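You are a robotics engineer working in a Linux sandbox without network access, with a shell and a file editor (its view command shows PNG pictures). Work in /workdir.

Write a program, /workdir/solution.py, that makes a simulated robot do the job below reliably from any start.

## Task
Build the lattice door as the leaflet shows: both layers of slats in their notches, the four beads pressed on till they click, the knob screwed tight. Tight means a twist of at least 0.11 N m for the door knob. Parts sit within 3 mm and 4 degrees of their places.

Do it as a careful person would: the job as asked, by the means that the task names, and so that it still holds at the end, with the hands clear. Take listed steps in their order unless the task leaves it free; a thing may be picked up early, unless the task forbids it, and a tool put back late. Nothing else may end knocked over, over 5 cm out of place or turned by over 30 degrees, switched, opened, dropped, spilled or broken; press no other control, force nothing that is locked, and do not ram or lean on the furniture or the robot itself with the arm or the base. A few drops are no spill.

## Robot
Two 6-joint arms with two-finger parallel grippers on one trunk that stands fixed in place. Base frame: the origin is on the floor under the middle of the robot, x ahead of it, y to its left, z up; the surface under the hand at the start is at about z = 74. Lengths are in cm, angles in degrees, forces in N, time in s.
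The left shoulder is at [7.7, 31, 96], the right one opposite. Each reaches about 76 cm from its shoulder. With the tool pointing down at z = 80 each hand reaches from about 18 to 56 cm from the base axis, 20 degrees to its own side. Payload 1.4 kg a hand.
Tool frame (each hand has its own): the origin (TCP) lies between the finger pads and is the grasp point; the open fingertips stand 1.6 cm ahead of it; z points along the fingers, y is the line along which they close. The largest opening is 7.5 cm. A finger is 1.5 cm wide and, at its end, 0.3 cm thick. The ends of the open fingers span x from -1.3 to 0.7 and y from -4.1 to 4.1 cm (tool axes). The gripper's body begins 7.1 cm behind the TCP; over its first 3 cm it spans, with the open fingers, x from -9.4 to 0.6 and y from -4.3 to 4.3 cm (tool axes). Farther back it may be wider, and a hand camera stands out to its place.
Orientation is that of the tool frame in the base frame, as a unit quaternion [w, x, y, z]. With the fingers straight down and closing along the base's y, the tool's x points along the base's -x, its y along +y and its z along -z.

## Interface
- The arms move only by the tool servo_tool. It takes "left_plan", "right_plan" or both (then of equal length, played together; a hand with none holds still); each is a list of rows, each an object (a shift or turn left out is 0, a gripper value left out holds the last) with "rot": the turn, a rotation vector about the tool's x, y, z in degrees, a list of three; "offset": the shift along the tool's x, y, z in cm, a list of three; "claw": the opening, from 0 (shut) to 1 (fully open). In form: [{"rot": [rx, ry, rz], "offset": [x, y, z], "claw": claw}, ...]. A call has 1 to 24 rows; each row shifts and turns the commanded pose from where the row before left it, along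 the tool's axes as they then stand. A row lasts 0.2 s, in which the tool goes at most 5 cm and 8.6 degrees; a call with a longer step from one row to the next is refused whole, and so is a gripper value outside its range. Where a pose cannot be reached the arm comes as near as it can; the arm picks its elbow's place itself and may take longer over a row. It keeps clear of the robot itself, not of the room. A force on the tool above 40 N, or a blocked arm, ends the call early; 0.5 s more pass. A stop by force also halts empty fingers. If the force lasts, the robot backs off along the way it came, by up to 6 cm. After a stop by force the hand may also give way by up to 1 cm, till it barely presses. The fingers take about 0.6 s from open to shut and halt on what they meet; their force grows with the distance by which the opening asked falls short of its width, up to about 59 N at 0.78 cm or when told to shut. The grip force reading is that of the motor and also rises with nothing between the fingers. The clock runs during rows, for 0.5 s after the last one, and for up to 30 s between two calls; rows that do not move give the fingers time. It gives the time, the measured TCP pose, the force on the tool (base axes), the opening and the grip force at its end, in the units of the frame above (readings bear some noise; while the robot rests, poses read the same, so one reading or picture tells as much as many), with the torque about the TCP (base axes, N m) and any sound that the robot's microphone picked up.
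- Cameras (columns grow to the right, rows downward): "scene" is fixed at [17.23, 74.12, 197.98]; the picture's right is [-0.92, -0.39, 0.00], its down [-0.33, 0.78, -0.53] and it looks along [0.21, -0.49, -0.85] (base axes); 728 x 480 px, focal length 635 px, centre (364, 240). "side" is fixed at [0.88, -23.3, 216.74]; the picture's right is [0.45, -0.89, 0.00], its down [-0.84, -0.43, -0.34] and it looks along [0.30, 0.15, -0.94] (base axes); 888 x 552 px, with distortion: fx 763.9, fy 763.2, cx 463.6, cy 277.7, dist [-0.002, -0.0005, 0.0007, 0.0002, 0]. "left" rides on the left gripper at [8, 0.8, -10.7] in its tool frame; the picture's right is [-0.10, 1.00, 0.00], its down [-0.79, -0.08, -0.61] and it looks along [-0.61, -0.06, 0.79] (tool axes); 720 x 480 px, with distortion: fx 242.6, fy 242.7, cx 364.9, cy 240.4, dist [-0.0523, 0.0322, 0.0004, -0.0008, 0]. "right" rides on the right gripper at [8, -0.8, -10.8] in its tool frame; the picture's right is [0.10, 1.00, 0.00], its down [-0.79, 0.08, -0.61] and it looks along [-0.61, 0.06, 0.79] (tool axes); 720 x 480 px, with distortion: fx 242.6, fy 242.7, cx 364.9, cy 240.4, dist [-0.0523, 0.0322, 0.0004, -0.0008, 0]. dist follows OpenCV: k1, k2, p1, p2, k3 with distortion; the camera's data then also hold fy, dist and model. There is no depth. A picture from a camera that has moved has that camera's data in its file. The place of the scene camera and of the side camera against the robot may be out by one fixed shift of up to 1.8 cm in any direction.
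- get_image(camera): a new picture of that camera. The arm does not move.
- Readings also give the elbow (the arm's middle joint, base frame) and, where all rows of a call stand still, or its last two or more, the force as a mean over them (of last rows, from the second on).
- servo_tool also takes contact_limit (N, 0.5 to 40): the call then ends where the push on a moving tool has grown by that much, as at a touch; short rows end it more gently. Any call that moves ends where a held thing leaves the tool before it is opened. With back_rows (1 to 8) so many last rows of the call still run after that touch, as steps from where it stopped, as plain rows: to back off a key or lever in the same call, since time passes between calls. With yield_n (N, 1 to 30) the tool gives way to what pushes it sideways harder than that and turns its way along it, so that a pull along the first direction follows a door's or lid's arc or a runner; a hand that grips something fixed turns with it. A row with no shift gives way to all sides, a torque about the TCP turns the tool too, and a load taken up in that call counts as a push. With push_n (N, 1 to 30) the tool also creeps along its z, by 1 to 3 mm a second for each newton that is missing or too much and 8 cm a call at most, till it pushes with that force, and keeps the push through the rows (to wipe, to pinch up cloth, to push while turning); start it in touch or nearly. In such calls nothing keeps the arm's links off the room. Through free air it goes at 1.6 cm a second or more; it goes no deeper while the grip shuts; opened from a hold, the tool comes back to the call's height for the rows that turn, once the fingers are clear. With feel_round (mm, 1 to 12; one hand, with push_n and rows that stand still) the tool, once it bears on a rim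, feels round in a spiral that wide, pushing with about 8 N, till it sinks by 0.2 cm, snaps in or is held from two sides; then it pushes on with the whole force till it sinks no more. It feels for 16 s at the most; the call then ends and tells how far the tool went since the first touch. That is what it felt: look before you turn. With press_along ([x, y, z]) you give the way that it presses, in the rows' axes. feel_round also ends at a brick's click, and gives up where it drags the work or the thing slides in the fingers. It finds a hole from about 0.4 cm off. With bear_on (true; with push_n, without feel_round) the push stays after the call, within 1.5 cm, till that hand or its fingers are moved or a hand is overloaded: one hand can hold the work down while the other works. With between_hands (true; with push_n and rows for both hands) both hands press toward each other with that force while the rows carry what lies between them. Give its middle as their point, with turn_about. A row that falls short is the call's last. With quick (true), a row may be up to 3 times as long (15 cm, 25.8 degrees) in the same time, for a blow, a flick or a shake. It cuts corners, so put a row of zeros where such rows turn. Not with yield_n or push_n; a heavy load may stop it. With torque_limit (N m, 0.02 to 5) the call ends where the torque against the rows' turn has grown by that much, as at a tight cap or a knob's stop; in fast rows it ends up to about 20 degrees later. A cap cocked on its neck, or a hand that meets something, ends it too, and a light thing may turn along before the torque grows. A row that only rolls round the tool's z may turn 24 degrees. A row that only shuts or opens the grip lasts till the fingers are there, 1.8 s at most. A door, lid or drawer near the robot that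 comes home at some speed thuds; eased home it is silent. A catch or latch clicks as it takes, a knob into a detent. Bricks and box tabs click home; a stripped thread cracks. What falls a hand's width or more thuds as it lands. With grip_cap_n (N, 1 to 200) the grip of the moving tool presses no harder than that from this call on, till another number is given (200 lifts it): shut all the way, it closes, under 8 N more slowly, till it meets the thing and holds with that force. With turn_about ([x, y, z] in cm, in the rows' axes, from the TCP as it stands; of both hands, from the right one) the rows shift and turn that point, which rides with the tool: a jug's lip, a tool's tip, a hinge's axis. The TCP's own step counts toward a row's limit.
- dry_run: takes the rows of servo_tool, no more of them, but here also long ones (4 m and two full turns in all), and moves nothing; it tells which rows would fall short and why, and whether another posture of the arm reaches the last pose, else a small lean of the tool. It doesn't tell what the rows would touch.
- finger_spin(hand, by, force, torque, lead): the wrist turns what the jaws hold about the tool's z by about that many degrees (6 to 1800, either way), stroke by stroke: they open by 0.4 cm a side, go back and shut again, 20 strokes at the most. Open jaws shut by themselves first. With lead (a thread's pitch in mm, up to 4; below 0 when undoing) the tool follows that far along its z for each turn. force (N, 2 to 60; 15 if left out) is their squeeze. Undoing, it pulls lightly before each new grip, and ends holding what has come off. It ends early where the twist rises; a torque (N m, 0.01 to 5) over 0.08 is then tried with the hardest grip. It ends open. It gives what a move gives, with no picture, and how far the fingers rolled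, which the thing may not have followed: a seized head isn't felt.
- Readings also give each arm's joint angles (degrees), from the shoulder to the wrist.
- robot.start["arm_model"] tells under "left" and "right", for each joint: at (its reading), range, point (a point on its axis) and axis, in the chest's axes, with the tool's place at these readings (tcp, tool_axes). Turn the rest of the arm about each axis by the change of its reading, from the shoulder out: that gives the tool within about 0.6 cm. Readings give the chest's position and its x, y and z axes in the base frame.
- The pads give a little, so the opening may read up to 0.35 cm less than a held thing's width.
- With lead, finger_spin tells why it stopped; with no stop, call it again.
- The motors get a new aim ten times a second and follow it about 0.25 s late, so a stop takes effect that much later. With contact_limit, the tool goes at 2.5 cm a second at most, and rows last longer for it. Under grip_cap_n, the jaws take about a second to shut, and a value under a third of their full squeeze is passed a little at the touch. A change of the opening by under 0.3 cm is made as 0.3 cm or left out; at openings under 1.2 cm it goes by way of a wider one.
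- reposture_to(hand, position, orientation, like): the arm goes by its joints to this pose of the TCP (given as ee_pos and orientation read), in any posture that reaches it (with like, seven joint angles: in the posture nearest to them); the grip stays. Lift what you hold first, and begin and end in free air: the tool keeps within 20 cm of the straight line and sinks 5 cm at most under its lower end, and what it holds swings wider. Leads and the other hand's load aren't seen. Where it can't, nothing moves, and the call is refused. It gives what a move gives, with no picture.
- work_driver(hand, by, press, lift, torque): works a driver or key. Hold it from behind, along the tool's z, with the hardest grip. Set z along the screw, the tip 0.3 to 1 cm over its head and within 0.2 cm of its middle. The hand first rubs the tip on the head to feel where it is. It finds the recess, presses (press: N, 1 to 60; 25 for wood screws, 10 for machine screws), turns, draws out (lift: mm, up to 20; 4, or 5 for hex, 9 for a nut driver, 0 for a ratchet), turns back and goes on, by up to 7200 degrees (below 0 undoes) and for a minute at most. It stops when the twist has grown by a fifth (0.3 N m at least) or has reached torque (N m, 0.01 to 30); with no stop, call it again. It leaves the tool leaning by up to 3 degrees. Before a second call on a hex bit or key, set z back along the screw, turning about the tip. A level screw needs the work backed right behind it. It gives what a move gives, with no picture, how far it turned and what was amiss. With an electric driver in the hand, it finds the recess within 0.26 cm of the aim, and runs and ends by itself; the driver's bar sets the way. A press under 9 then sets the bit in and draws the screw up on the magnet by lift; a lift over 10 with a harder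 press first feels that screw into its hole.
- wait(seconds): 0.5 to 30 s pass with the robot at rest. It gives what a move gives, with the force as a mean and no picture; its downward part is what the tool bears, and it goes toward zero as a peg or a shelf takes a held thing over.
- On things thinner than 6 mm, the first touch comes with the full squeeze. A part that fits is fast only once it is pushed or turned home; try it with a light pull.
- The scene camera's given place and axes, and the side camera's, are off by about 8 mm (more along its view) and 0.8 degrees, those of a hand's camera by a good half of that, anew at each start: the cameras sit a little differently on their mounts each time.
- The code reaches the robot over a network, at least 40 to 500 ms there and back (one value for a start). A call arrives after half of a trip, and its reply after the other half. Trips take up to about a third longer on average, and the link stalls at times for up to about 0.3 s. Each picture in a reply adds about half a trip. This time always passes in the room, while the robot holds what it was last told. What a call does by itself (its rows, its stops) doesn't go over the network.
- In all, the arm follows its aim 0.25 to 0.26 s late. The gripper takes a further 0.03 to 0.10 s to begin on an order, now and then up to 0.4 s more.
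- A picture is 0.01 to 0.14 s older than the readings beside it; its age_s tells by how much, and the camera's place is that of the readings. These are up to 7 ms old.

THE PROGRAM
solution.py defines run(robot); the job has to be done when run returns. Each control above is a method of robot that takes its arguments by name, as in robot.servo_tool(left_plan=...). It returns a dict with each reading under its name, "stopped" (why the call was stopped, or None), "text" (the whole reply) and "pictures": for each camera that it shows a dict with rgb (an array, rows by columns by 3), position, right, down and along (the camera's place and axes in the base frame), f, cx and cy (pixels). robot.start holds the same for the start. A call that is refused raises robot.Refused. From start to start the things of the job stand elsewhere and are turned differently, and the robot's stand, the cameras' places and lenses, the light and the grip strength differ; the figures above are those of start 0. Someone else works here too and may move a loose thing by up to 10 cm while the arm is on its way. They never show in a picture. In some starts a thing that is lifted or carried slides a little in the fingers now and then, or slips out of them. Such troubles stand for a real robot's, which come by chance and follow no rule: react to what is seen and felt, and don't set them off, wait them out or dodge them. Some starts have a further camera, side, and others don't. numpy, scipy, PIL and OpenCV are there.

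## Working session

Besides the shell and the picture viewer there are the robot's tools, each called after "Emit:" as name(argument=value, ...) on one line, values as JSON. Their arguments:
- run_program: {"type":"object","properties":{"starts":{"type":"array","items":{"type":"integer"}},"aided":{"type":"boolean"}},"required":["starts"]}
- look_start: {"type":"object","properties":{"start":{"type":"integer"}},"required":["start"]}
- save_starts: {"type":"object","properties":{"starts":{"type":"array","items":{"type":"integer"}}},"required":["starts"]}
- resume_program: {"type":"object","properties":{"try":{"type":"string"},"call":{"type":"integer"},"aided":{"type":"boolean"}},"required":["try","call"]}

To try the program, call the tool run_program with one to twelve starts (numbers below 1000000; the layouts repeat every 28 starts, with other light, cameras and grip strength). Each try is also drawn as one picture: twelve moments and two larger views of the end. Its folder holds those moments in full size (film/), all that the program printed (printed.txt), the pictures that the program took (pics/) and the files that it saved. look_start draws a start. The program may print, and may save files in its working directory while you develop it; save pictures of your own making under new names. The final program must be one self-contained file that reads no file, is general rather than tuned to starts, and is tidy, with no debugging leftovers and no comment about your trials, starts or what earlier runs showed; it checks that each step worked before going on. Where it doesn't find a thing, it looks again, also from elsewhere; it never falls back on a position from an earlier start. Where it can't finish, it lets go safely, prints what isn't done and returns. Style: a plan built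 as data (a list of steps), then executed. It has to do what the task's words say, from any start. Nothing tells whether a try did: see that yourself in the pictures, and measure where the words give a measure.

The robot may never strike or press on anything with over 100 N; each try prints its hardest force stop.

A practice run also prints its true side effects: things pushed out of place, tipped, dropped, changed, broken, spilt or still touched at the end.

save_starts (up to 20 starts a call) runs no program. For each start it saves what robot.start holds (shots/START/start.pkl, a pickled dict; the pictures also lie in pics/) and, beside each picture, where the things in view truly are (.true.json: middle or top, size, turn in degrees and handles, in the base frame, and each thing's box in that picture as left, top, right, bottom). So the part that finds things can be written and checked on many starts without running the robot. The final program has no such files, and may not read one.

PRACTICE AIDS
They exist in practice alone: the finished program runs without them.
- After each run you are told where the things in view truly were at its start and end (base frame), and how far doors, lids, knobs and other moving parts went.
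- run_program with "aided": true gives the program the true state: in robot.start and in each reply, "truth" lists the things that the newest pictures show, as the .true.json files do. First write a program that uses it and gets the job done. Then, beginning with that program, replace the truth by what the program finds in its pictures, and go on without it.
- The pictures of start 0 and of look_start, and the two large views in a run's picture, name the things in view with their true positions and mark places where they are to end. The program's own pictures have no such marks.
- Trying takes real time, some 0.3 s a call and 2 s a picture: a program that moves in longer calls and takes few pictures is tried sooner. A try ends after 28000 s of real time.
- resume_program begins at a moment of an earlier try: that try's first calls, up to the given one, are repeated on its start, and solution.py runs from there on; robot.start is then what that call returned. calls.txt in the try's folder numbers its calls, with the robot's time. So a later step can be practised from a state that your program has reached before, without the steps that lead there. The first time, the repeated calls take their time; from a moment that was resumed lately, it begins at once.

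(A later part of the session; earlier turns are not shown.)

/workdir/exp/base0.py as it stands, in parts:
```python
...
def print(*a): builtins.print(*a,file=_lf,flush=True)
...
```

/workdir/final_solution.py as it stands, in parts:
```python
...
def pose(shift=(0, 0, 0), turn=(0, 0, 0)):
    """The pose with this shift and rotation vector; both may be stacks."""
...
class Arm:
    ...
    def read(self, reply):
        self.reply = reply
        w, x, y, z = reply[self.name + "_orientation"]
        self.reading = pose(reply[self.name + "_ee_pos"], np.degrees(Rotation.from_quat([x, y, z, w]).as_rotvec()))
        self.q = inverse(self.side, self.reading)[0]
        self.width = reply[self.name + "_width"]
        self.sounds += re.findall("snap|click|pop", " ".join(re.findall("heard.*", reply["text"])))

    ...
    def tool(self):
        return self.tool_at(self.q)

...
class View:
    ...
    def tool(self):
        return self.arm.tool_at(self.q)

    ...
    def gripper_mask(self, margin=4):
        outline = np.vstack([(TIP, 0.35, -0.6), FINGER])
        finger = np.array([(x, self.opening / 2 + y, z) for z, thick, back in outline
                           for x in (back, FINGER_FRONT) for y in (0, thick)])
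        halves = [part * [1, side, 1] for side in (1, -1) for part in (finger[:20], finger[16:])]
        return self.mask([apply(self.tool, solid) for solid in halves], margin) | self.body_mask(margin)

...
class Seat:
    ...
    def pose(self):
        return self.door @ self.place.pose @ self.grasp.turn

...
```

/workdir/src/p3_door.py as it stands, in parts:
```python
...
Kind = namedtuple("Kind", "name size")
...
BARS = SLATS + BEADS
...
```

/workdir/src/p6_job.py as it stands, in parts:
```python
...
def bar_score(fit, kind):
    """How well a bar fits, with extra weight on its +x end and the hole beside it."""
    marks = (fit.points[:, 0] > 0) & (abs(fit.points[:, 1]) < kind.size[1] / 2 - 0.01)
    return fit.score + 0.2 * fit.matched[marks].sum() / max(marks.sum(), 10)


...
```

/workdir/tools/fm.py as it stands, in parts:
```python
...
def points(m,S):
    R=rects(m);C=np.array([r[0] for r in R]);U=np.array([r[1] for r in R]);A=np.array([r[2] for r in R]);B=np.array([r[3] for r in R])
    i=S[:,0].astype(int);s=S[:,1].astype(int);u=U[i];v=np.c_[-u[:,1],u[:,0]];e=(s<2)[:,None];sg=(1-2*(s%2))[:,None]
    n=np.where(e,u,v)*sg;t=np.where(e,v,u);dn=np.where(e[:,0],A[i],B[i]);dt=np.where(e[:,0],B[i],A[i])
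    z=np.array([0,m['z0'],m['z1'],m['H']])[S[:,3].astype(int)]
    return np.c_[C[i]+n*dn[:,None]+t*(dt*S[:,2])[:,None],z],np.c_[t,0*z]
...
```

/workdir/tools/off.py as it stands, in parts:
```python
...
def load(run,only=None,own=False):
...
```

View /workdir/v/s304b.png

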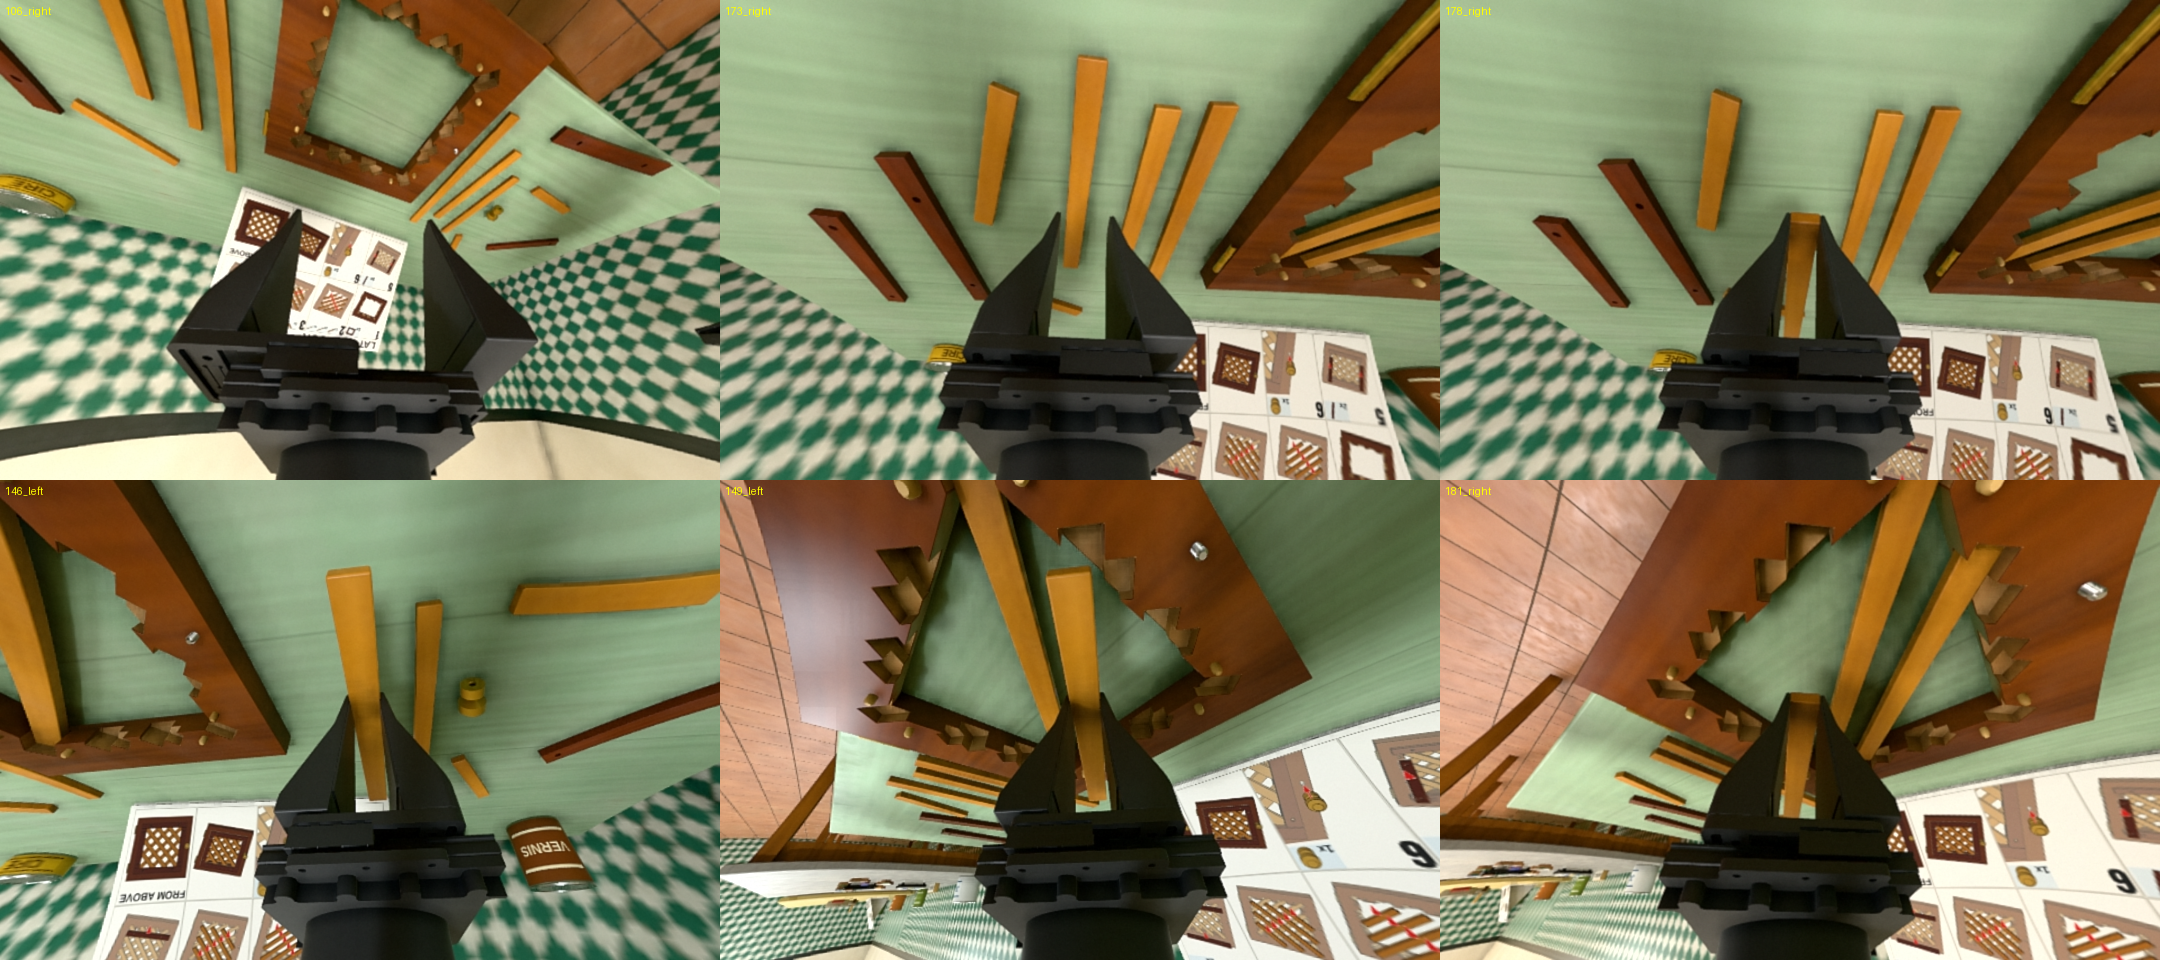

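```bash
cd /workdir && cat src/dev.py && cat src/p2_view.py && sed -n 473,500p solution.py && grep -n "trace\|keep(\|checkpoint\|test_drop\|resume" src/p[1-8]*.py | cut -c1-220
```

```text
import pickle, builtins, time as _time, traceback
np.set_printoptions(precision=2,suppress=True,linewidth=220)
_lf=[None]
def trace(*a):
    if _lf[0] is None:_lf[0]=open('log.txt','w')
    builtins.print(*[('%.2f'%x if isinstance(x,float) else x) for x in a],file=_lf[0],flush=True)
def remark(reply):
    keys=('time_s','left_','right_','chest','truth')
    t=[l for l in reply['text'].split('\n') if l.strip() and not l.startswith(keys) and 'joints allow' not in l]
    return ' | '.join(t)[:400]
_n=[0];TRUTH=[None]
def keep(view):
    _n[0]+=1;view.number=_n[0]
    d={k:v for k,v in view.__dict__.items() if k not in('arm','rgb')}
    d.update(name=view.arm.name,errors=view.arm.errors.copy(),truth=view.arm.reply.get('truth'),held=view.arm.held and (tuple(view.arm.held[0]),view.arm.held[1]))
    with open('views.pkl','ab') as f: pickle.dump(d,f)
    trace('view',_n[0],view.arm.name)
def truth(job,arm,place):
    if 'truth' not in arm.robot.start:return
    arm.follow([]);T=arm.reply.get('truth')
    if not T:return
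    f=[t for t in T if t['name']=='door frame']
    if not f:return
    f=f[0];F=flat(*f['centre'][:2],74,f['yaw'])@pose((-.35,0,0))@place.pose
    c=[t for t in T if place.kind.name in t['name']]
    if not c:return
    t=min(c,key=lambda t:norm(t['centre']-F[:3,3]))
    trace('TRUTH',place.name,apply(inv(F),t['centre'])-[0,0,place.kind.size[2]/2],'yaw',float(wrap(t['yaw']-yaw_of(F),90)),'tilt',t['tilt'],'z',t['foot_top_z'],'frame',f['centre'],f['yaw'])
def checkpoint(job,name):
    d=dict(held=[a.held and (tuple(a.held[0]),a.held[1]) for a in job.arms],doubt=[a.aim_doubt for a in job.arms],errors=[a.errors for a in job.arms],aims=[a.aim for a in job.arms],door=job.door.pose,filled=len(job.door.filled),
           table={k:v for k,v in job.table.__dict__.items() if k!='parts'},parts=[(tuple(p.kind),p.pose) for p in job.table.parts])
    pickle.dump(d,open(f'cp_{name}.pkl','wb'));trace('CHECKPOINT',name,'call',CALLS[0],'t',max(a.reply['time_s'] for a in job.arms))
def restore(job,path):
    d=pickle.load(open(path,'rb'))
    for a,e,m in zip(job.arms,d['errors'],d['aims']):a.errors=e;a.aim=m
    for a,h,u in zip(job.arms,d.get('held',[None]*2),d.get('doubt',[0,0])):a.held=h and Load(Kind(*h[0]),h[1]);a.aim_doubt=u
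    job.door.pose=d['door'];[job.door.add(p) for p in PLACES[:d['filled']]]
    job.table=Table.__new__(Table);job.table.__dict__.update(d['table']);job.table.parts=[Part(Kind(*k),p) for k,p in d['parts']]
CALLS=[0]
class Counted:
    def __init__(s,r):s.r=r;s.start=r.start;s.Refused=r.Refused
    def __getattr__(s,n):
        def f(**k):
            CALLS[0]+=1;r=getattr(s.r,n)(**k)
            h=re.findall('heard.*',r.get('text',''))
            if h:trace('HEARD',CALLS[0],' '.join(h)[:120])
            if r.get('stopped'):trace('STOPPED',CALLS[0],str(r['stopped'])[:160])
            return r
        return f


RESUME=None
def resume(bench):
    if not RESUME:return 0
    restore(bench,f'/workdir/runs/{RESUME[0]}/cp_{RESUME[1]}.pkl');return RESUME[1]+1
DROPS=[]
def test_drop(seat):
    i=PLACES.index(seat.place)
    if i not in DROPS:return
    DROPS.remove(i);r=np.random.default_rng(int(seat.arm.reply['time_s']*10));a=seat.arm
    g=seat.goal(up=CARRY-seat.place.pose[2,3]);p=g[:3,3]
    way=seat.bench.reach.way(a,a.goal,g);seat.bench.park(next(o for o in seat.bench.arms if o is not a))
    k=max(1,len(way)-1-r.integers(0,3));a.move(way[:k],speed=4.5)
    a.grip(4);a.follow([]);T=a.reply.get('truth') or []
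    trace('TESTDROP',a.tool[:3,3],[(t['centre'],t['yaw'],t['tilt']) for t in T if t['name']==seat.place.kind.name and norm(np.array(t['centre'][:2])-a.tool[:2,3])<14])
    raise Trouble('test drop')
# ---------------------------------------------------------------- pictures

Fit = namedtuple("Fit", "pose score points matched")


def finger_edges(opening):
    z = np.arange(1.2, -3.3, -0.2)
    thick, back = (np.interp(-z, -FINGER[:, 0], FINGER[:, i]) for i in (1, 2))
    lines = [line * [1, side, 1] for side in (1, -1)
             for line in (vec(FINGER_FRONT, opening / 2 + thick, z), vec(back, opening / 2, z),
                          vec(np.linspace(-0.4, 0.25, 5), opening / 2, TIP))]
    return np.vstack(lines), unit(np.vstack([np.gradient(line, axis=0) for line in lines]))


def corners(size, bottom=0.0):
    """The corners of a box that stands on its origin."""
    length, width, height = size
    return vec(*grid([-length / 2, length / 2], [-width / 2, width / 2], [bottom, height]))


class View:
    """A picture of a hand camera, with the arm's joints at that moment."""

    def __init__(self, arm):
        picture = arm.robot.get_image(camera=arm.name)["pictures"][arm.name]
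        self.arm, self.q, self.opening = arm, arm.q, arm.width
        self.rgb = picture["rgb"]
        self.focal = np.array([picture["f"], picture.get("fy", picture["f"])])
        self.centre = np.array([picture["cx"], picture["cy"]])
        self.dist = picture.get("dist", np.zeros(5))
        keep(self)

    @property
    def tool(self):
        return self.arm.tool_at(self.q)

    @property
    def camera(self):
        return self.tool @ self.arm.mount()

    def project(self, points):
        """Pixels of points given in the camera's axes."""
        x, y = (points[..., i] / np.maximum(points[..., 2], 0.5) for i in (0, 1))
        k1, k2, p1, p2, k3 = self.dist
        r = x * x + y * y
        gain = 1 + r * (k1 + r * (k2 + r * k3))
        ideal = np.stack([x * gain + 2 * p1 * x * y + p2 * (r + 2 * x * x),
                          y * gain + 2 * p2 * x * y + p1 * (r + 2 * y * y)], -1)
        return ideal * self.focal + self.centre

    def mask(self, solids, margin=4):
        """The pixels that these convex solids cover, each given by points in the base frame."""
        covered = np.zeros(self.rgb.shape[:2], np.uint8)
        to_camera, share = inv(self.camera), np.linspace(0, 1, 25)[:, None, None, None]
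        for solid in solids:
            points = apply(to_camera, solid)
            points = (share * points[:, None] + (1 - share) * points[None]).reshape(-1, 3)
            points = points[points[:, 2] > 0.4 * norm(points, axis=1)]
            if len(points):
                cv2.fillConvexPoly(covered, cv2.convexHull(self.project(points).round().astype(np.int32)), 1)
        return cv2.dilate(covered, np.ones((2 * margin + 1,) * 2)) > 0

    def body_mask(self, margin=4):
        body = vec(*grid([-9.4, 1.2], [-4.6, 4.6], [-6.6, -14]))
        knuckles = vec(*grid([-6, 0.9], np.array([-1, 1]) * (self.opening / 2 + 2.7), [-5.2, -7.5]))
        return self.mask([apply(self.tool, solid) for solid in (body, knuckles)], margin)

    def gripper_mask(self, margin=4):
        outline = np.vstack([(TIP, 0.35, -0.6), FINGER])
        finger = np.array([(x, self.opening / 2 + y, z) for z, thick, back in outline
                           for x in (back, FINGER_FRONT) for y in (0, thick)])
        halves = [part * [1, side, 1] for side in (1, -1) for part in (finger[:20], finger[16:])]
        return self.mask([apply(self.tool, solid) for solid in halves], margin) | self.body_mask(margin)

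    def in_sight(self, points, hidden):
        """Pixels of points in the camera's axes, and which of them the picture shows."""
        pixels = self.project(points)
        height, width = hidden.shape
        seen = (points[..., 2] > 1) & (pixels > 3).all(-1) & (pixels < (width - 4, height - 4)).all(-1)
        column, row = pixels[seen].astype(int).T
        seen[seen] = ~hidden[row, column]
        return pixels, seen

    def shows(self, points):
        return self.in_sight(apply(inv(self.camera), points), self.gripper_mask())[1].all()

    def sample(self, image, pixels):
        pixels = pixels.astype(np.float32)
        return cv2.remap(image, pixels[..., 0], pixels[..., 1], cv2.INTER_LINEAR, borderMode=cv2.BORDER_REPLICATE)

    def nearest_edges(self, tone, pixels, along, radius):
        """For each pixel, the offset and the contrast of the likeliest edge across its line."""
        across = along[:, ::-1] * [-1, 1]
        offsets = np.arange(-radius - 1, radius + 1.01, 0.5)
        line = pixels[:, None] + across[:, None] * offsets[:, None]
        profile = sum(self.sample(tone, line + step * along[:, None]) for step in (-1, 0, 1)) / 3
        slope, offsets = profile[:, :-2] - profile[:, 2:], offsets[2:-2]
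        slope = norm(slope, axis=2) if tone.ndim == 3 else np.maximum(slope, 0)
        before, middle, after = slope[:, :-2], slope[:, 1:-1], slope[:, 2:]
        merit = middle * (middle >= before) * (middle >= after) * np.exp(-0.5 * (offsets / radius) ** 2)
        best = np.arange(len(pixels)), merit.argmax(1)
        bend = np.minimum(before[best] - 2 * middle[best] + after[best], -1e-6)
        offset = offsets[best[1]] + np.clip(0.25 * (before[best] - after[best]) / bend, -0.5, 0.5)
        return across, offset, middle[best] * (merit[best] > 4)

    def fit(self, edges, guess, spread, radii, hidden, by_colour=False, pivot=(0, 0, 0)):
        """The pose near the guess at which a model's edges lie on the picture's.

        edges(eye) gives points and directions in the model's axes; spread is the trust in
        the guess along these axes and about them at the pivot, radii the search widths in pixels.
        With by_colour only edges count that have wood on their left and the table on their right.
        """
        tone = 80 * np.clip(self.colours[..., 0], 0.05, 0.55) if by_colour else self.tone
        start, back, change = inv(self.camera) @ guess @ pose(pivot), inv(pose(pivot)), np.zeros(6)
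        prior = 1 / np.array(spread, float) ** 2
        for radius in radii:
            model = start @ nudge(change) @ back
            points, directions = edges(inv(model)[:3, 3])
            pixels, seen = self.in_sight(apply(model, points), hidden)
            points, directions, pixels = points[seen], directions[seen], pixels[seen]
            if len(points) < 12:
                return Fit(guess, 0.0, points, np.zeros(len(points), bool))
            along = unit(self.project(apply(model, points + 0.01 * directions)) - pixels)
            across, offset, contrast = self.nearest_edges(tone, pixels, along, radius)
            trust = np.minimum(contrast / 12, 1) ** 2 * min(1, 60 / len(points)) / 0.3 ** 2
            for _ in range(5):
                trials = start @ nudge(change + np.vstack([np.zeros(6), 0.001 * np.eye(6)])) @ back
                misses = ((self.project(apply(trials, points)) - pixels) * across).sum(-1) - offset
                miss, slopes = misses[0], (misses[1:] - misses[0]) / 0.001
                weighted = slopes * trust / (1 + (miss / (radius / 5 + 0.1)) ** 2)
                change -= np.linalg.solve(weighted @ slopes.T + np.diag(prior), weighted @ miss + prior * change)
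        matched = (contrast > 0) & (abs(miss) < 0.4 * radii[-1])
        return Fit(self.camera @ start @ nudge(change) @ back, matched.mean(), points, matched)

    @cached_property
    def tone(self):
        return cv2.GaussianBlur((255 * (np.arange(256, dtype=np.float32) / 255) ** 1.3)[self.rgb], (0, 0), 0.6)

    @cached_property
    def colours(self):
        """Redness, brightness and paleness of each pixel against the table's, all as logarithms."""
        red, green, blue = cv2.split(np.log(cv2.GaussianBlur(self.rgb.astype(np.float32), (0, 0), 0.8) + 4))
        colours = np.dstack([red - green, red, green - blue - 4 * (red - green)])
        plane = vec(*grid(np.arange(22, 76, 0.7), np.arange(-83, 84, 0.7), TABLE))
        pixels, seen = self.in_sight(apply(inv(self.camera), plane), self.gripper_mask(12))
        if not seen.any():
            raise Trouble("the table is not in the picture")
        seen &= abs(plane[:, 1]) <= max(55, np.percentile(abs(plane[seen, 1]), 40))
        column, row = pixels[seen].astype(int).T
        found = colours[row, column]
        greenest = found[:, 0] < np.percentile(found[:, 0], 15) + 0.12
        return colours - np.median(found[greenest], axis=0)


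def bar_outline(kind, eye):
    """The outline of a slat or bead as seen from the eye."""
    points, directions, normals = rim(*kind.size[:2], 0.2)
    return points + vec(0, 0, kind.size[2] * (((eye - points) * normals).sum(1) <= 0)), directions


def bar_top(kind, eye):
    """The rim of a bar's top and of its holes."""
    points, directions, _ = rim(*kind.size[:2], 0.2)
    for x in (PIN_OFFSET, -PIN_OFFSET) if kind in BEADS else ():
        points = np.vstack([points, circle(HOLE_RADIUS, 14) + (x, 0, 0)])
        directions = np.vstack([directions, np.cross(circle(1, 14), (0, 0, 1))])
    return points + (0, 0, kind.size[2]), directions


def bar_edges(kind, eye):
    """A bar's outline, with its holes and the top of the end that faces the eye."""
    points, directions = bar_top(kind, eye)
    at_end = abs(points[:, 0]) > kind.size[0] / 2 - 0.01
    inner = (abs(points[:, 1]) < kind.size[1] / 2 - 0.01) & (~at_end | (eye[0] / points[:, 0] > 1))
    return [np.vstack([outer, own[inner]]) for outer, own in zip(bar_outline(kind, eye), (points, directions))]


def notch_for(place):
    return place.pose, place.kind.size[0] + 2 * NOTCH_PLAY, place.kind.size[1] + 2 * NOTCH_PLAY, place.pose[2, 3]


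class Door:
src/p1_arm.py:100:            trace(self.name, "t %.0f" % reply["time_s"], "at", self.tool[:3, 3], "lag", self.reading[:3, 3] - self.aim[:3, 3], twist(inv(self.aim) @ self.reading)[3:], "w", self.width, remark(reply))
src/p2_view.py:31:        keep(self)
src/p4_table.py:91:    trace("bar fit", [round(float(fit[0]), 2) for fit in fits], twist(inv(guess) @ part.pose))
src/p4_table.py:122:    trace("knob fit", kind.name, x * (1, 1, 30), "contrast", float(contrast), [int(-f[0]) for f in fits])
src/p4_table.py:181:    trace("fallen", kind.name, float(score), float(cover(best[None])[0]), best[:3, 3], yaw_of(best))
src/p4_table.py:214:            trace("found", part.kind.name, part.pose[:2, 3], yaw_of(part.pose), "gain", gain / np.prod(part.kind.size[:2]), "red", float(np.percentile(redness[footprint(part.solid)], 75)), "free", sur
src/p4_table.py:217:    trace("knobs", [(round(float(a), 1), k.pose[:2, 3]) for a, k in knobs])
src/p5_reach.py:80:        if lack[best].max() > 0.5: trace("way", count, outward[best], upward[best], "LACK", lack[best].max())
src/p5_reach.py:286:        trace("costs", costs[0])
src/p5_reach.py:303:        trace("outlook", costs.min(), clear[costs.argmin()].mean(), slant[costs.argmin()], turn[costs.argmin()])
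src/p6_job.py:79:            trace("SECOND SURVEY", len(self.table.parts))
src/p6_job.py:103:            trace("sight", fit.score, len(fit.points), "misfit", misfits.mean(), misfits.max())
src/p6_job.py:135:        trace("door", self.door.pose[:2, 3], yaw_of(self.door.pose), [arm.errors for arm in self.arms])
src/p6_job.py:144:        trace("door search", fit.score, len(fit.points), fit.pose[:3, 3], yaw_of(fit.pose))
src/p6_job.py:162:        trace("door fit", fit.score, len(fit.points), twist(inv(self.door.pose) @ fit.pose))
src/p6_job.py:176:        trace("load fit", steady.score, twist(inv(guess) @ steady.pose)[[0, 2, 4]], "gain", float(slid - bar_score(steady, kind)))
src/p6_job.py:256:        trace("RAKE", touch.arm.name, part.kind, touch.cost, touch.tool[:3, 3], touch.tool[:3, 2], touch.shift)
src/p6_job.py:269:            trace("=====", place.name, place.pose[:2, 3], part.kind.name, part.pose[:2, 3], *([grasp.cost, grasp.arm.name, twist(grasp.tool @ pose(turn=(180, 0, 0)))] if grasp else []), *(["SPOT", grasp
src/p6_job.py:305:            trace("RETRIEVE", grasp.arm.name, grasp.cost, goal[:3, 3])
src/p7_steps.py:10:        test_drop(self)
src/p7_steps.py:48:        trace("settled", (self.misses() - self.ends(tilted(self.place, up=up, **how)) + self.ends(np.eye(4))).ravel())
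src/p7_steps.py:55:            trace("far on rim", self.misses().ravel())
src/p7_steps.py:57:            trace("far swayed", widest, self.misses().ravel())
src/p7_steps.py:87:        trace("CHECK", [(len(end), round(float(end.mean()), 2)) for end in ends if len(end)], np.array(aside))
src/p7_steps.py:120:        trace("near end", seat.misses().ravel())
src/p7_steps.py:154:        trace("near pin", x, y, seat.misses().ravel())
src/p7_steps.py:173:        trace("press", force, twist(inv(tool) @ arm.tool), arm.reply[arm.name + "_ft_force"], bench.sounds)
src/p7_steps.py:205:    trace("frame top", sunk - .72)
src/p7_steps.py:212:            trace("feel", x, y, seat.misses().mean(0))
src/p7_steps.py:238:                trace("tight", np.array(twists[-4:]), twist(inv(over) @ arm.tool @ PADS))
src/p7_steps.py:240:        trace("stroke", stroke, np.array(twists[-3:]), twist(inv(over) @ arm.tool @ PADS), shift)
src/p7_steps.py:251:            trace("recentre", miss)
src/p7_steps.py:284:            trace("IN THE WAY", part.kind.name, part.pose[:2, 3])
src/p7_steps.py:296:    trace("SHOVE", shift, touch.arm.name, touch.cost, touch.tool[:3, 0], touch.tool[:3, 2])
src/p7_steps.py:332:        trace("STUD", cost, shift)
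src/p8_plan.py:24:            trace("TROUBLE", step.name, traceback.format_exc()[-600:])
src/p8_plan.py:30:    first = resume(bench)
src/p8_plan.py:36:        checkpoint(bench, index)
```

```bash
cd /workdir && ls runs | tail -60 | tr '\n' ' '; ls exp | tr '\n' ' '; ls runs/042_start233; df -h . | tail -1; grep -n "load\b\|load " runs/042_start233/log.txt | head -8; sed -n 893,972p solution.py
```

```text
037_start0 038_start106 038_start107 038_start108 038_start109 038_start110 038_start131 038_start180 039_start200 039_start201 039_start202 039_start203 039_start204 039_start205 039_start206 039_start207 039_start208 039_start209 039_start210 039_start211 040_start205 040_start207 040_start212 040_start213 040_start214 040_start215 040_start216 040_start217 040_start218 040_start219 040_start220 040_start221 041_start205 041_start207 042_start222 042_start223 042_start224 042_start225 042_start226 042_start227 042_start228 042_start229 042_start230 042_start231 042_start232 042_start233 043_start233 044_start233 045_start300 045_start301 045_start302 045_start303 045_start304 045_start305 045_start306 045_start307 045_start308 045_start309 045_start310 045_start311 base0.py e1.py e10.py e11.py e12.py e13.py e14.py e2.py e3.py e4.py e5.py e6.py e7.py e8.py e9.py kin.py loads.pkl x6.pkl calls.txt
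cp_0.pkl
cp_1.pkl
cp_10.pkl
cp_11.pkl
cp_12.pkl
cp_13.pkl
cp_14.pkl
cp_15.pkl
cp_16.pkl
cp_17.pkl
cp_2.pkl
cp_3.pkl
cp_4.pkl
cp_5.pkl
cp_6.pkl
cp_7.pkl
cp_8.pkl
cp_9.pkl
film
film.png
log.txt
pics
printed.txt
solution.py
views.pkl
/dev/vda        252G   18G   64G  22% /
160:load fit 0.96 [-0.02  0.    0.25] gain 0.00
164:load fit 0.85 [-0.01  0.02  0.36] gain 0.11
204:load fit 0.99 [-0.07 -0.    0.07] gain -0.11
208:load fit 0.99 [-0.01 -0.03  0.24] gain -0.01
247:load fit 0.99 [-0.01 -0.    0.27] gain 0.01
251:load fit 0.87 [-0.01  0.01  0.21] gain -0.04
291:load fit 0.93 [-0.01 -0.01  0.18] gain 0.02
296:load fit 0.87 [-0.04 -0.03  0.22] gain 0.00
    """Points along the underside of a part."""
    return vec(np.linspace(-0.5, 0.5, 9) * kind.size[0], 0, 0)


def to_plate(points, radii=0):
    return (norm(np.maximum(abs(points) - PLATE, 0), axis=-1) - radii).min(-1)


def lifting(solid):
    """The shifts that lift a part off the table, first out from under the robot's plate."""
    near = solid[abs(solid[:, 1]) < PLATE[1] + 8, 0].min(initial=100)
    outward = max(PLATE[0] + 4 - near, 0)
    return pose([(0, 0, 1.6), (outward, 0, 1.8), (outward, 0, CARRY)])


def azimuth_of(side, points):
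    offsets = points - shoulder(side)
    return np.degrees(np.arctan2(offsets[..., 1], offsets[..., 0]))


class Reach:
    """Tells how much room a hand has at its poses, and finds ways between them."""

    def __init__(self, door, table):
        self.door, self.table = door, table
        if table:
            knobs = [footprint(part.solid, 2.5) for part in table.parts if part.kind in KNOBS]
            self.to_high = distance_to(np.any(knobs + [footprint(door.solid)], axis=0))
            self.to_low = distance_to(np.any([footprint(thing.solid) for thing in table.parts + [door]], axis=0))

    def room(self, arm, tools, load=None):
        """The least margin in cm to the arm's limits, the robot and the things around; load is in tool axes."""
        q, slack = arm.joints_for(tools)
        hand = apply(tools, HAND)
        limits = [slack - 0.8, (np.minimum(q - JOINT_LOW, JOINT_HIGH - q).min(-1) - 4) / 3,
                  to_plate(apply(forward(arm.side, q), GUARDED), GUARDED_RADII),
                  norm((hand[..., -1, :] - shoulder(arm.side))[..., :2], axis=-1) - 9.5]
        margins = [np.min(limits, axis=0) - arm.caution]
        if self.table:
            under = cells(hand)
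            floor = np.select([self.to_high[under] < HAND_RADII + 1, self.to_low[under] < HAND_RADII + 4], [PIN_TOP + 0.2, 1.3], 0.6)
            margins.append(3 * (hand[..., 2] - HAND_RADII - TABLE - floor).min(-1))
            margins.append((self.table.to_tall[under] - HAND_RADII - 1.5).min(-1))
            if load is not None:
                load = apply(tools, load)
                margins += [to_plate(load) - 2.8, self.table.to_tall[cells(load)].min(-1) - 2]
        return np.min(margins, axis=0)

    def way(self, arm, start, end, load=None):
        """Poses that swing the hand round its shoulder from start to end, bulging where that needs room."""
        def polar(tool):
            x, y, z = tool[:3, 3] - shoulder(arm.side)
            azimuth, yaw = azimuth_of(arm.side, tool[:3, 3]), np.degrees(np.arctan2(-tool[0, 1], tool[1, 1]))
            tilt = twist(inv(flat(0, 0, 0, yaw)) @ tool @ inv(DOWN))[3:]
            return np.array([np.hypot(x, y), azimuth, z, wrap(yaw - azimuth), *tilt])

        first, last = polar(start), polar(end)
        count = int(max(norm(end[:3, 3] - start[:3, 3]) / 3.2, norm(last[3:] - first[3:]) / 6)) + 2
        share = np.arange(1, count + 1) / count
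        outward, upward = grid(np.arange(-14, 15, 2), [0, 3, 6, 10])
        bulge = np.minimum(1.3 * np.sin(np.pi * share), 1)
        radius, azimuth, z, yaw, *tilt = (first + share[:, None] * (last - first)).T
        ways = (pose(shoulder(arm.side)) @ flat(0, 0, 0, azimuth)
                @ flat(radius + outward[:, None] * bulge, 0, z + upward[:, None] * bulge, yaw) @ pose(turn=vec(*tilt)) @ DOWN)
        lack = np.maximum(0.5 - self.room(arm, ways, load)[:, :-1], 0)
        best = np.argmin(20 * lack.max(1) + 5 * lack.mean(1) + 0.1 * (abs(outward) + upward))
        return ways[best]


def strain(room):
    """The cost of working with so little room."""
    return np.where(room >= 0, 2 / (np.maximum(room, 0) + 0.6), np.inf)


# ---------------------------------------------------------------- choosing grasps

HALF_TURNS = flat(0, 0, 0, [0, 180])
GRIP_PLAY = 1.1
# The middle of the finger pads, in tool axes.
PADS = pose((-0.25, 0, 0))
```

```bash
cd /workdir && cat > exp/ends.py <<'EOF'
exec(open('/workdir/tools/off.py').read())
import itertools
runs=sorted(glob.glob('/workdir/runs/04[02]_start*'))[int(sys.argv[1])::2]
rows=[]
for run in runs:
    try: arms,views=load(run,own=True)
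    except Exception as e: print(run,e);continue
    prev=None
    for v in views:
        h=v.held
        first=h and (prev is None or not prev.held or prev.name!=v.name)
        prev=v
        if not h: continue
        kind=Kind(*h[0]);held=h[1]
        if kind not in BARS: continue
        fit_bar=partial(v.fit,hidden=v.gripper_mask(1),pivot=inv(held)[:3,3])
        edges=partial(bar_edges,kind);guess=v.tool@held
        out=[]
        for s in (0,-6,-3,-1.5,1.5,3,6):
            st=fit_bar(edges,guess@pose((s,0,0)),(0.3,0.03,0.02,0.1,0.2,0.4),(5,3,2))
            marks=(st.points[:,0]>0)&(abs(st.points[:,1])<kind.size[1]/2-0.01)
            out.append((st.score,st.matched[marks].sum(),marks.sum(),len(st.points)))
        rows.append((run.split('/')[-1],v.number,bool(first),kind.name,float(inv(held)[0,3]),np.array(out)))
        for k in('tone','colours'):v.__dict__.pop(k,None)
pickle.dump(rows,open(f'/workdir/exp/ends{sys.argv[1]}.pkl','wb'))
EOF
time (python3 exp/ends.py 0 & python3 exp/ends.py 1; wait)
python3 - <<'EOF'
import pickle,numpy as np
np.set_printoptions(precision=2,suppress=True,linewidth=200)
R=pickle.load(open('/workdir/exp/ends0.pkl','rb'))+pickle.load(open('/workdir/exp/ends1.pkl','rb'))
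for first in(True,False):
  for grp in('slat','bead'):
    A=np.array([r[5] for r in R if r[2]==first and grp in r[3]]);print('first',first,grp,len(A))
    frac=A[...,1]/np.maximum(A[...,2],1)
    for i,s in enumerate((0,-6,-3,-1.5,1.5,3,6)):
        print(s,'score',np.percentile(A[:,i,0],[0,2,10,50,90,100]),'marks',np.percentile(frac[:,i],[0,2,10,50,90,98,100]),'n',np.percentile(A[:,i,2],[0,10,50]))
print([(r[0],r[1],r[3],r[5][0]) for r in R if r[2] and r[5][0,1]<0.6*r[5][0,2]])
EOF
```

```text
first True slat 283
0 score [0.23 0.79 0.86 0.97 1.   1.  ] marks [0.   0.41 0.5  0.95 1.   1.   1.  ] n [ 0. 20. 20.]
-6 score [0.02 0.15 0.26 0.46 0.65 0.87] marks [0.   0.   0.   0.11 0.35 0.58 0.89] n [ 0. 18. 18.]
-3 score [0.2  0.43 0.5  0.59 0.68 0.92] marks [0.   0.   0.   0.   0.05 0.5  0.89] n [ 0. 20. 20.]
-1.5 score [0.4  0.54 0.58 0.66 0.78 1.  ] marks [0.   0.   0.   0.   0.15 0.94 1.  ] n [ 0. 20. 20.]
1.5 score [0.2  0.5  0.56 0.63 0.72 0.98] marks [0.   0.   0.   0.   0.2  0.5  0.95] n [ 0. 20. 20.]
3 score [0.26 0.46 0.55 0.72 0.82 0.88] marks [0.  0.  0.  0.  0.  0.2 0.7] n [0. 0. 0.]
6 score [0.14 0.33 0.6  0.69 0.78 0.91] marks [0.   0.   0.   0.   0.   0.02 0.3 ] n [0. 0. 0.]
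first True bead 103
0 score [0.46 0.54 0.77 0.9  0.98 1.  ] marks [0.28 0.56 0.64 0.75 0.94 0.97 1.  ] n [33. 36. 36.]
-6 score [0.23 0.28 0.33 0.41 0.55 0.67] marks [0.   0.   0.   0.   0.12 0.3  0.43] n [33. 34. 34.]
-3 score [0.32 0.41 0.45 0.53 0.62 0.71] marks [0.   0.   0.   0.   0.08 0.15 0.36] n [33. 36. 36.]
-1.5 score [0.4  0.49 0.51 0.61 0.71 0.81] marks [0.   0.   0.   0.06 0.31 0.42 0.64] n [33. 36. 36.]
1.5 score [0.39 0.41 0.51 0.54 0.67 0.79] marks [0.   0.   0.   0.06 0.28 0.36 0.39] n [14. 36. 36.]
3 score [0.25 0.32 0.42 0.53 0.62 0.68] marks [0.   0.   0.   0.   0.11 0.21 0.31] n [ 9. 14. 14.]
6 score [0.19 0.24 0.4  0.53 0.59 0.72] marks [0.   0.   0.   0.   0.13 0.21 0.36] n [ 0.  0. 10.]
first False slat 252
0 score [0.64 0.67 0.81 0.91 0.99 1.  ] marks [0.35 0.5  0.55 0.95 1.   1.   1.  ] n [10. 20. 20.]
-6 score [0.09 0.18 0.28 0.44 0.65 0.84] marks [0.   0.   0.   0.16 0.35 0.5  0.83] n [16. 18. 18.]
-3 score [0.27 0.4  0.45 0.55 0.65 0.74] marks [0.   0.   0.   0.   0.05 0.15 0.3 ] n [20. 20. 20.]
-1.5 score [0.35 0.47 0.52 0.62 0.7  1.  ] marks [0.   0.   0.   0.   0.05 0.5  1.  ] n [10. 20. 20.]
1.5 score [0.34 0.49 0.55 0.63 0.71 0.84] marks [0.   0.   0.   0.15 0.4  0.5  0.8 ] n [ 0. 20. 20.]
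3 score [0.39 0.46 0.56 0.69 0.79 0.89] marks [0.   0.   0.   0.   0.   0.06 0.3 ] n [0. 0. 0.]
6 score [0.4  0.47 0.58 0.68 0.76 0.85] marks [0. 0. 0. 0. 0. 0. 0.] n [0. 0. 0.]
first False bead 98
0 score [0.51 0.57 0.65 0.82 0.9  0.95] marks [0.5  0.58 0.69 0.81 0.94 1.   1.  ] n [36. 36. 36.]
-6 score [0.02 0.18 0.21 0.36 0.55 0.73] marks [0.   0.   0.   0.   0.13 0.22 0.29] n [33. 34. 34.]
-3 score [0.15 0.26 0.29 0.44 0.59 0.72] marks [0.   0.   0.   0.   0.08 0.32 0.33] n [33. 36. 36.]
-1.5 score [0.25 0.29 0.34 0.49 0.64 0.76] marks [0.   0.   0.   0.06 0.31 0.39 0.42] n [33. 36. 36.]
1.5 score [0.27 0.29 0.33 0.46 0.59 0.87] marks [0.   0.   0.   0.06 0.16 0.36 0.78] n [14. 36. 36.]
3 score [0.14 0.3  0.31 0.45 0.53 0.61] marks [0.   0.   0.   0.01 0.31 0.36 0.47] n [14. 14. 14.]
6 score [0.13 0.22 0.3  0.41 0.5  0.69] marks [0.   0.   0.   0.   0.14 0.36 0.43] n [ 0.  0. 10.]
[('040_start205', 73, 'short slat', array([  0.9,  10. ,  20. , 103. ])), ('040_start205', 103, 'long bead', array([ 0.53, 11.  , 36.  , 88.  ])), ('040_start212', 97, 'short slat', array([ 0.9, 10. , 20. , 99. ])), ('040_start214', 45, 'medium slat', array([ 0.89, 10.  , 20.  , 91.  ])), ('040_start214', 55, 'short slat', array([ 0.9, 11. , 20. , 88. ])), ('040_start216', 40, 'long slat', array([ 0.83, 10.  , 20.  , 59.  ])), ('040_start216', 69, 'short slat', array([ 0.86, 10.  , 20.  , 95.  ])), ('040_start218', 75, 'medium slat', array([ 0.85, 10.  , 20.  , 91.  ])), ('040_start218', 97, 'short slat', array([ 0.89, 10.  , 20.  , 94.  ])), ('040_start218', 134, 'short bead', array([  0.46,  10.  ,  36.  , 110.  ])), ('040_start220', 45, 'medium slat', array([ 0.84, 10.  , 20.  , 73.  ])), ('040_start220', 69, 'short slat', array([ 0.85,  9.  , 20.  , 94.  ])), ('040_start220', 83, 'short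 slat', array([ 0.88, 10.  , 20.  , 93.  ])), ('040_start220', 121, 'short slat', array([ 0.66,  7.  , 20.  , 70.  ])), ('040_start220', 153, 'short slat', array([  0.85,  10.  ,  20.  , 100.  ])), ('042_start222', 119, 'short slat', array([  0.9,  10. ,  20. , 104. ])), ('042_start224', 71, 'short slat', array([ 0.89, 10.  , 20.  , 95.  ])), ('042_start224', 91, 'medium slat', array([ 0.88, 11.  , 20.  , 72.  ])), ('042_start224', 135, 'short slat', array([ 0.87, 11.  , 20.  , 87.  ])), ('042_start224', 159, 'short bead', array([  0.84,  20.  ,  36.  , 103.  ])), ('042_start226', 110, 'short slat', array([ 0.88, 10.  , 20.  , 93.  ])), ('042_start226', 128, 'short bead', array([  0.68,  20.  ,  36.  , 137.  ])), ('042_start226', 147, 'short bead', array([  0.89,  21.  ,  36.  , 138.  ])), ('042_start228', 68, 'short slat', array([ 0.89, 11.  , 20.  , 99.  ])), ('042_start230', 27, 'short slat', array([  0.88,  10.  ,  20.  , 104.  ])), ('042_start230', 57, 'short slat', array([ 0.88, 10.  , 20.  , 95.  ])), ('042_start230', 78, 'short slat', array([  0.86,   9.  ,  20.  , 105.  ])), ('042_start230', 115, 'medium slat', array([ 0.83,  5.  , 20.  , 92.  ])), ('042_start232', 55, 'short slat', array([ 0.77, 10.  , 20.  , 95.  ])), ('042_start232', 114, 'short slat', array([ 0.86, 10.  , 20.  , 90.  ])), ('042_start232', 116, 'short slat', array([  0.86,   6.  ,  20.  , 100.  ])), ('040_start213', 69, 'short slat', array([  0.77,  11.  ,  20.  , 102.  ])), ('040_start215', 72, 'medium slat', array([ 0.83, 10.  , 20.  , 75.  ])), ('040_start215', 86, 'medium slat', array([ 0.86, 10.  , 20.  , 74.  ])), ('040_start215', 96, 'short slat', array([ 0.89, 10.  , 20.  , 93.  ])), ('040_start215', 113, 'short slat', array([ 0.86, 10.  , 20.  , 96.  ])), ('040_start217', 45, 'medium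 slat', array([  0.89,  10.  ,  20.  , 100.  ])), ('040_start217', 50, 'medium slat', array([ 0.88, 10.  , 20.  , 84.  ])), ('040_start217', 64, 'medium slat', array([  0.89,  11.  ,  20.  , 100.  ])), ('040_start217', 69, 'short slat', array([ 0.88, 10.  , 20.  , 93.  ])), ('040_start219', 55, 'short slat', array([ 0.88, 10.  , 20.  , 94.  ])), ('040_start219', 71, 'short slat', array([ 0.89, 10.  , 20.  , 94.  ])), ('040_start219', 91, 'medium slat', array([ 0.86, 10.  , 20.  , 80.  ])), ('040_start219', 111, 'short slat', array([  0.84,   9.  ,  20.  , 101.  ])), ('040_start221', 57, 'short slat', array([ 0.81, 10.  , 20.  , 97.  ])), ('040_start221', 91, 'medium slat', array([ 0.89, 11.  , 20.  , 97.  ])), ('040_start221', 140, 'short slat', array([ 0.9, 10. , 20. , 97. ])), ('040_start221', 153, 'short bead', array([  0.64,  21.  ,  36.  , 129.  ])), ('042_start223', 91, 'medium slat', array([ 0.23,  0.  , 20.  , 74.  ])), ('042_start223', 117, 'short slat', array([ 0.86, 10.  , 20.  , 98.  ])), ('042_start225', 99, 'short slat', array([ 0.89, 10.  , 20.  , 92.  ])), ('042_start227', 59, 'short slat', array([  0.9,  10. ,  20. , 102. ])), ('042_start227', 64, 'short slat', array([ 0.88, 10.  , 20.  , 98.  ])), ('042_start229', 45, 'medium slat', array([ 0.87, 10.  , 20.  , 90.  ])), ('042_start229', 50, 'medium slat', array([ 0.87, 11.  , 20.  , 90.  ])), ('042_start229', 55, 'short slat', array([ 0.91, 11.  , 20.  , 95.  ])), ('042_start231', 55, 'short slat', array([ 0.86, 10.  , 20.  , 96.  ]))]
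real	1m24.813s
user	1m44.467s
sys	0m5.874s
```

```bash
cd /workdir && cat > exp/ends2.py <<'EOF'
exec(open('/workdir/tools/off.py').read())
runs=sorted(glob.glob('/workdir/runs/04[02]_start*')+glob.glob('/workdir/runs/039_start*'))[int(sys.argv[1])::2]
rows=[];rng=np.random.default_rng(0)
for run in runs:
    try: arms,views=load(run,own=True)
    except Exception as e: print(run,e);continue
    prev=None
    for v in views:
        h=v.held
        first=h and (prev is None or not prev.held or prev.name!=v.name)
        prev=v
        if not h: continue
        kind=Kind(*h[0]);held=h[1]
        if kind not in BARS: continue
        fit_bar=partial(v.fit,hidden=v.gripper_mask(1),pivot=inv(held)[:3,3])
        edges=partial(bar_edges,kind);guess=v.tool@held
        tight=(0.3,0.03,0.02,0.1,0.2,0.4);loosely=(0.6,0.03,0.4,0.1,6,0.4)
        t=time.time()
        shifts=np.arange(-9,9.1,0.75)
        fs=[fit_bar(edges,guess@pose((s+0.37*(abs(s)>0),0,0)),tight,(5,3,2)) for s in shifts]
        t=time.time()-t
        rough=fit_bar(partial(bar_outline,kind),guess,loosely,(24,14,8),by_colour=True).pose
        old=max(bar_score(fit_bar(edges,s,loosely,(8,5,3,2)),kind) for s in(guess,rough))
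        near=max(bar_score(fit_bar(edges,guess@pose((s,0,0)),tight,(5,3,2)),kind) for s in(-.37,.37))
        rows.append((run.split('/')[-1],v.number,bool(first),kind.name,old,near,np.array([bar_score(f,kind) for f in fs]),np.array([len(f.points) for f in fs]),t))
        for k in('tone','colours'):v.__dict__.pop(k,None)
pickle.dump(rows,open(f'/workdir/exp/ends2_{sys.argv[1]}.pkl','wb'))
EOF
time (python3 exp/ends2.py 0 & python3 exp/ends2.py 1; wait)
python3 - <<'EOF'
import pickle,numpy as np
np.set_printoptions(precision=2,suppress=True,linewidth=220)
R=pickle.load(open('/workdir/exp/ends2_0.pkl','rb'))+pickle.load(open('/workdir/exp/ends2_1.pkl','rb'))
print(len(R),np.mean([r[8] for r in R]))
for first in(True,False):
    S=[r for r in R if r[2]==first];A=np.array([r[6] for r in S]);old=np.array([r[4] for r in S])-A[:,12];near=np.array([r[5] for r in S])
    new=A.max(1)-A[:,12]
    print('first',first,len(S),'old alarms',(old>.2).sum(),'new only',((new>.2)&(old<=.2)).sum(),np.percentile(new[old<=.2],[50,90,98,100]))
    for r,a,o,n in zip(S,A,old,new):
        if n>.15 and o<=.2:print(r[:4],round(o,2),round(n,2),a)
    ok=old<=.2
    print('detected',((near[ok,None]-A[ok])>.2).mean(0))
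EOF
```

```text
1109 0.24491813335470297
first True 580 old alarms 39 new only 3 [0.   0.01 0.12 0.26]
('039_start206', 46, True, 'short slat') 0.14 0.26 [0.3  0.29 0.33 0.25 0.31 0.25 0.27 0.38 0.46 0.52 0.83 1.09 0.83 0.97 0.53 0.5  0.47 0.55 0.53 0.55 0.6  0.57 0.53 0.46 0.42]
('039_start208', 129, True, 'short slat') 0.0 0.23 [0.44 0.59 0.4  0.57 0.57 0.53 0.55 0.44 0.52 0.56 0.91 1.2  0.97 0.81 0.75 0.5  0.54 0.5  0.58 0.62 0.62 0.58 0.55 0.48 0.43]
('040_start218', 97, True, 'short slat') -0.02 0.21 [0.55 0.58 0.38 0.36 0.34 0.5  0.51 0.53 0.61 0.6  0.99 1.2  0.99 0.67 0.59 0.63 0.59 0.5  0.51 0.6  0.58 0.56 0.51 0.47 0.42]
('042_start232', 114, True, 'short slat') 0.18 0.19 [0.73 0.77 0.77 0.45 0.44 0.52 0.47 0.47 0.72 0.91 0.73 1.14 0.96 0.8  0.54 0.52 0.45 0.53 0.54 0.57 0.54 0.54 0.54 0.47 0.45]
('039_start211', 108, True, 'short slat') 0.19 0.18 [0.54 0.54 0.5  0.44 0.43 0.42 0.36 0.47 0.56 0.87 0.87 1.15 0.97 0.69 0.49 0.41 0.39 0.46 0.51 0.52 0.54 0.55 0.55 0.48 0.42]
('040_start215', 96, True, 'short slat') -0.02 0.17 [0.46 0.44 0.52 0.5  0.55 0.49 0.49 0.56 0.59 0.63 0.97 1.16 0.99 0.66 0.56 0.53 0.59 0.6  0.6  0.63 0.65 0.67 0.63 0.52 0.45]
('040_start215', 113, True, 'short slat') 0.0 0.16 [0.37 0.38 0.27 0.33 0.35 0.39 0.41 0.52 0.52 0.56 0.87 1.13 0.96 0.6  0.63 0.68 0.67 0.69 0.67 0.7  0.69 0.65 0.62 0.54 0.49]
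('042_start225', 99, True, 'short slat') 0.0 0.19 [0.55 0.66 0.65 0.58 0.56 0.59 0.61 0.6  0.61 0.6  0.9  1.18 0.99 0.99 0.65 0.5  0.48 0.63 0.59 0.55 0.56 0.55 0.57 0.52 0.43]
('042_start229', 50, True, 'medium slat') -0.01 0.17 [0.7  0.73 0.68 0.72 0.66 0.57 0.55 0.65 0.64 0.66 0.97 1.15 0.98 0.74 0.93 0.55 0.53 0.62 0.59 0.62 0.57 0.55 0.55 0.56 0.5 ]
detected [0.97 0.89 0.85 0.92 0.98 0.99 0.98 0.98 0.95 0.89 0.83 0.05 0.01 0.84 0.89 0.73 0.65 0.63 0.71 0.79 0.78 0.8  0.83 0.83 0.85]
first False 529 old alarms 11 new only 0 [0.   0.   0.04 0.19]
('042_start225', 100, False, 'short slat') 0.0 0.19 [0.58 0.66 0.57 0.61 0.59 0.7  0.62 0.56 0.59 0.62 0.93 1.18 0.99 0.86 0.7  0.62 0.51 0.58 0.61 0.57 0.6  0.57 0.6  0.57 0.53]
detected [0.89 0.88 0.81 0.87 0.95 0.97 0.95 0.96 0.93 0.89 0.84 0.04 0.   0.64 0.84 0.72 0.67 0.67 0.73 0.73 0.75 0.79 0.8  0.81 0.82]
real	4m39.100s
user	6m15.742s
sys	0m7.030s
```

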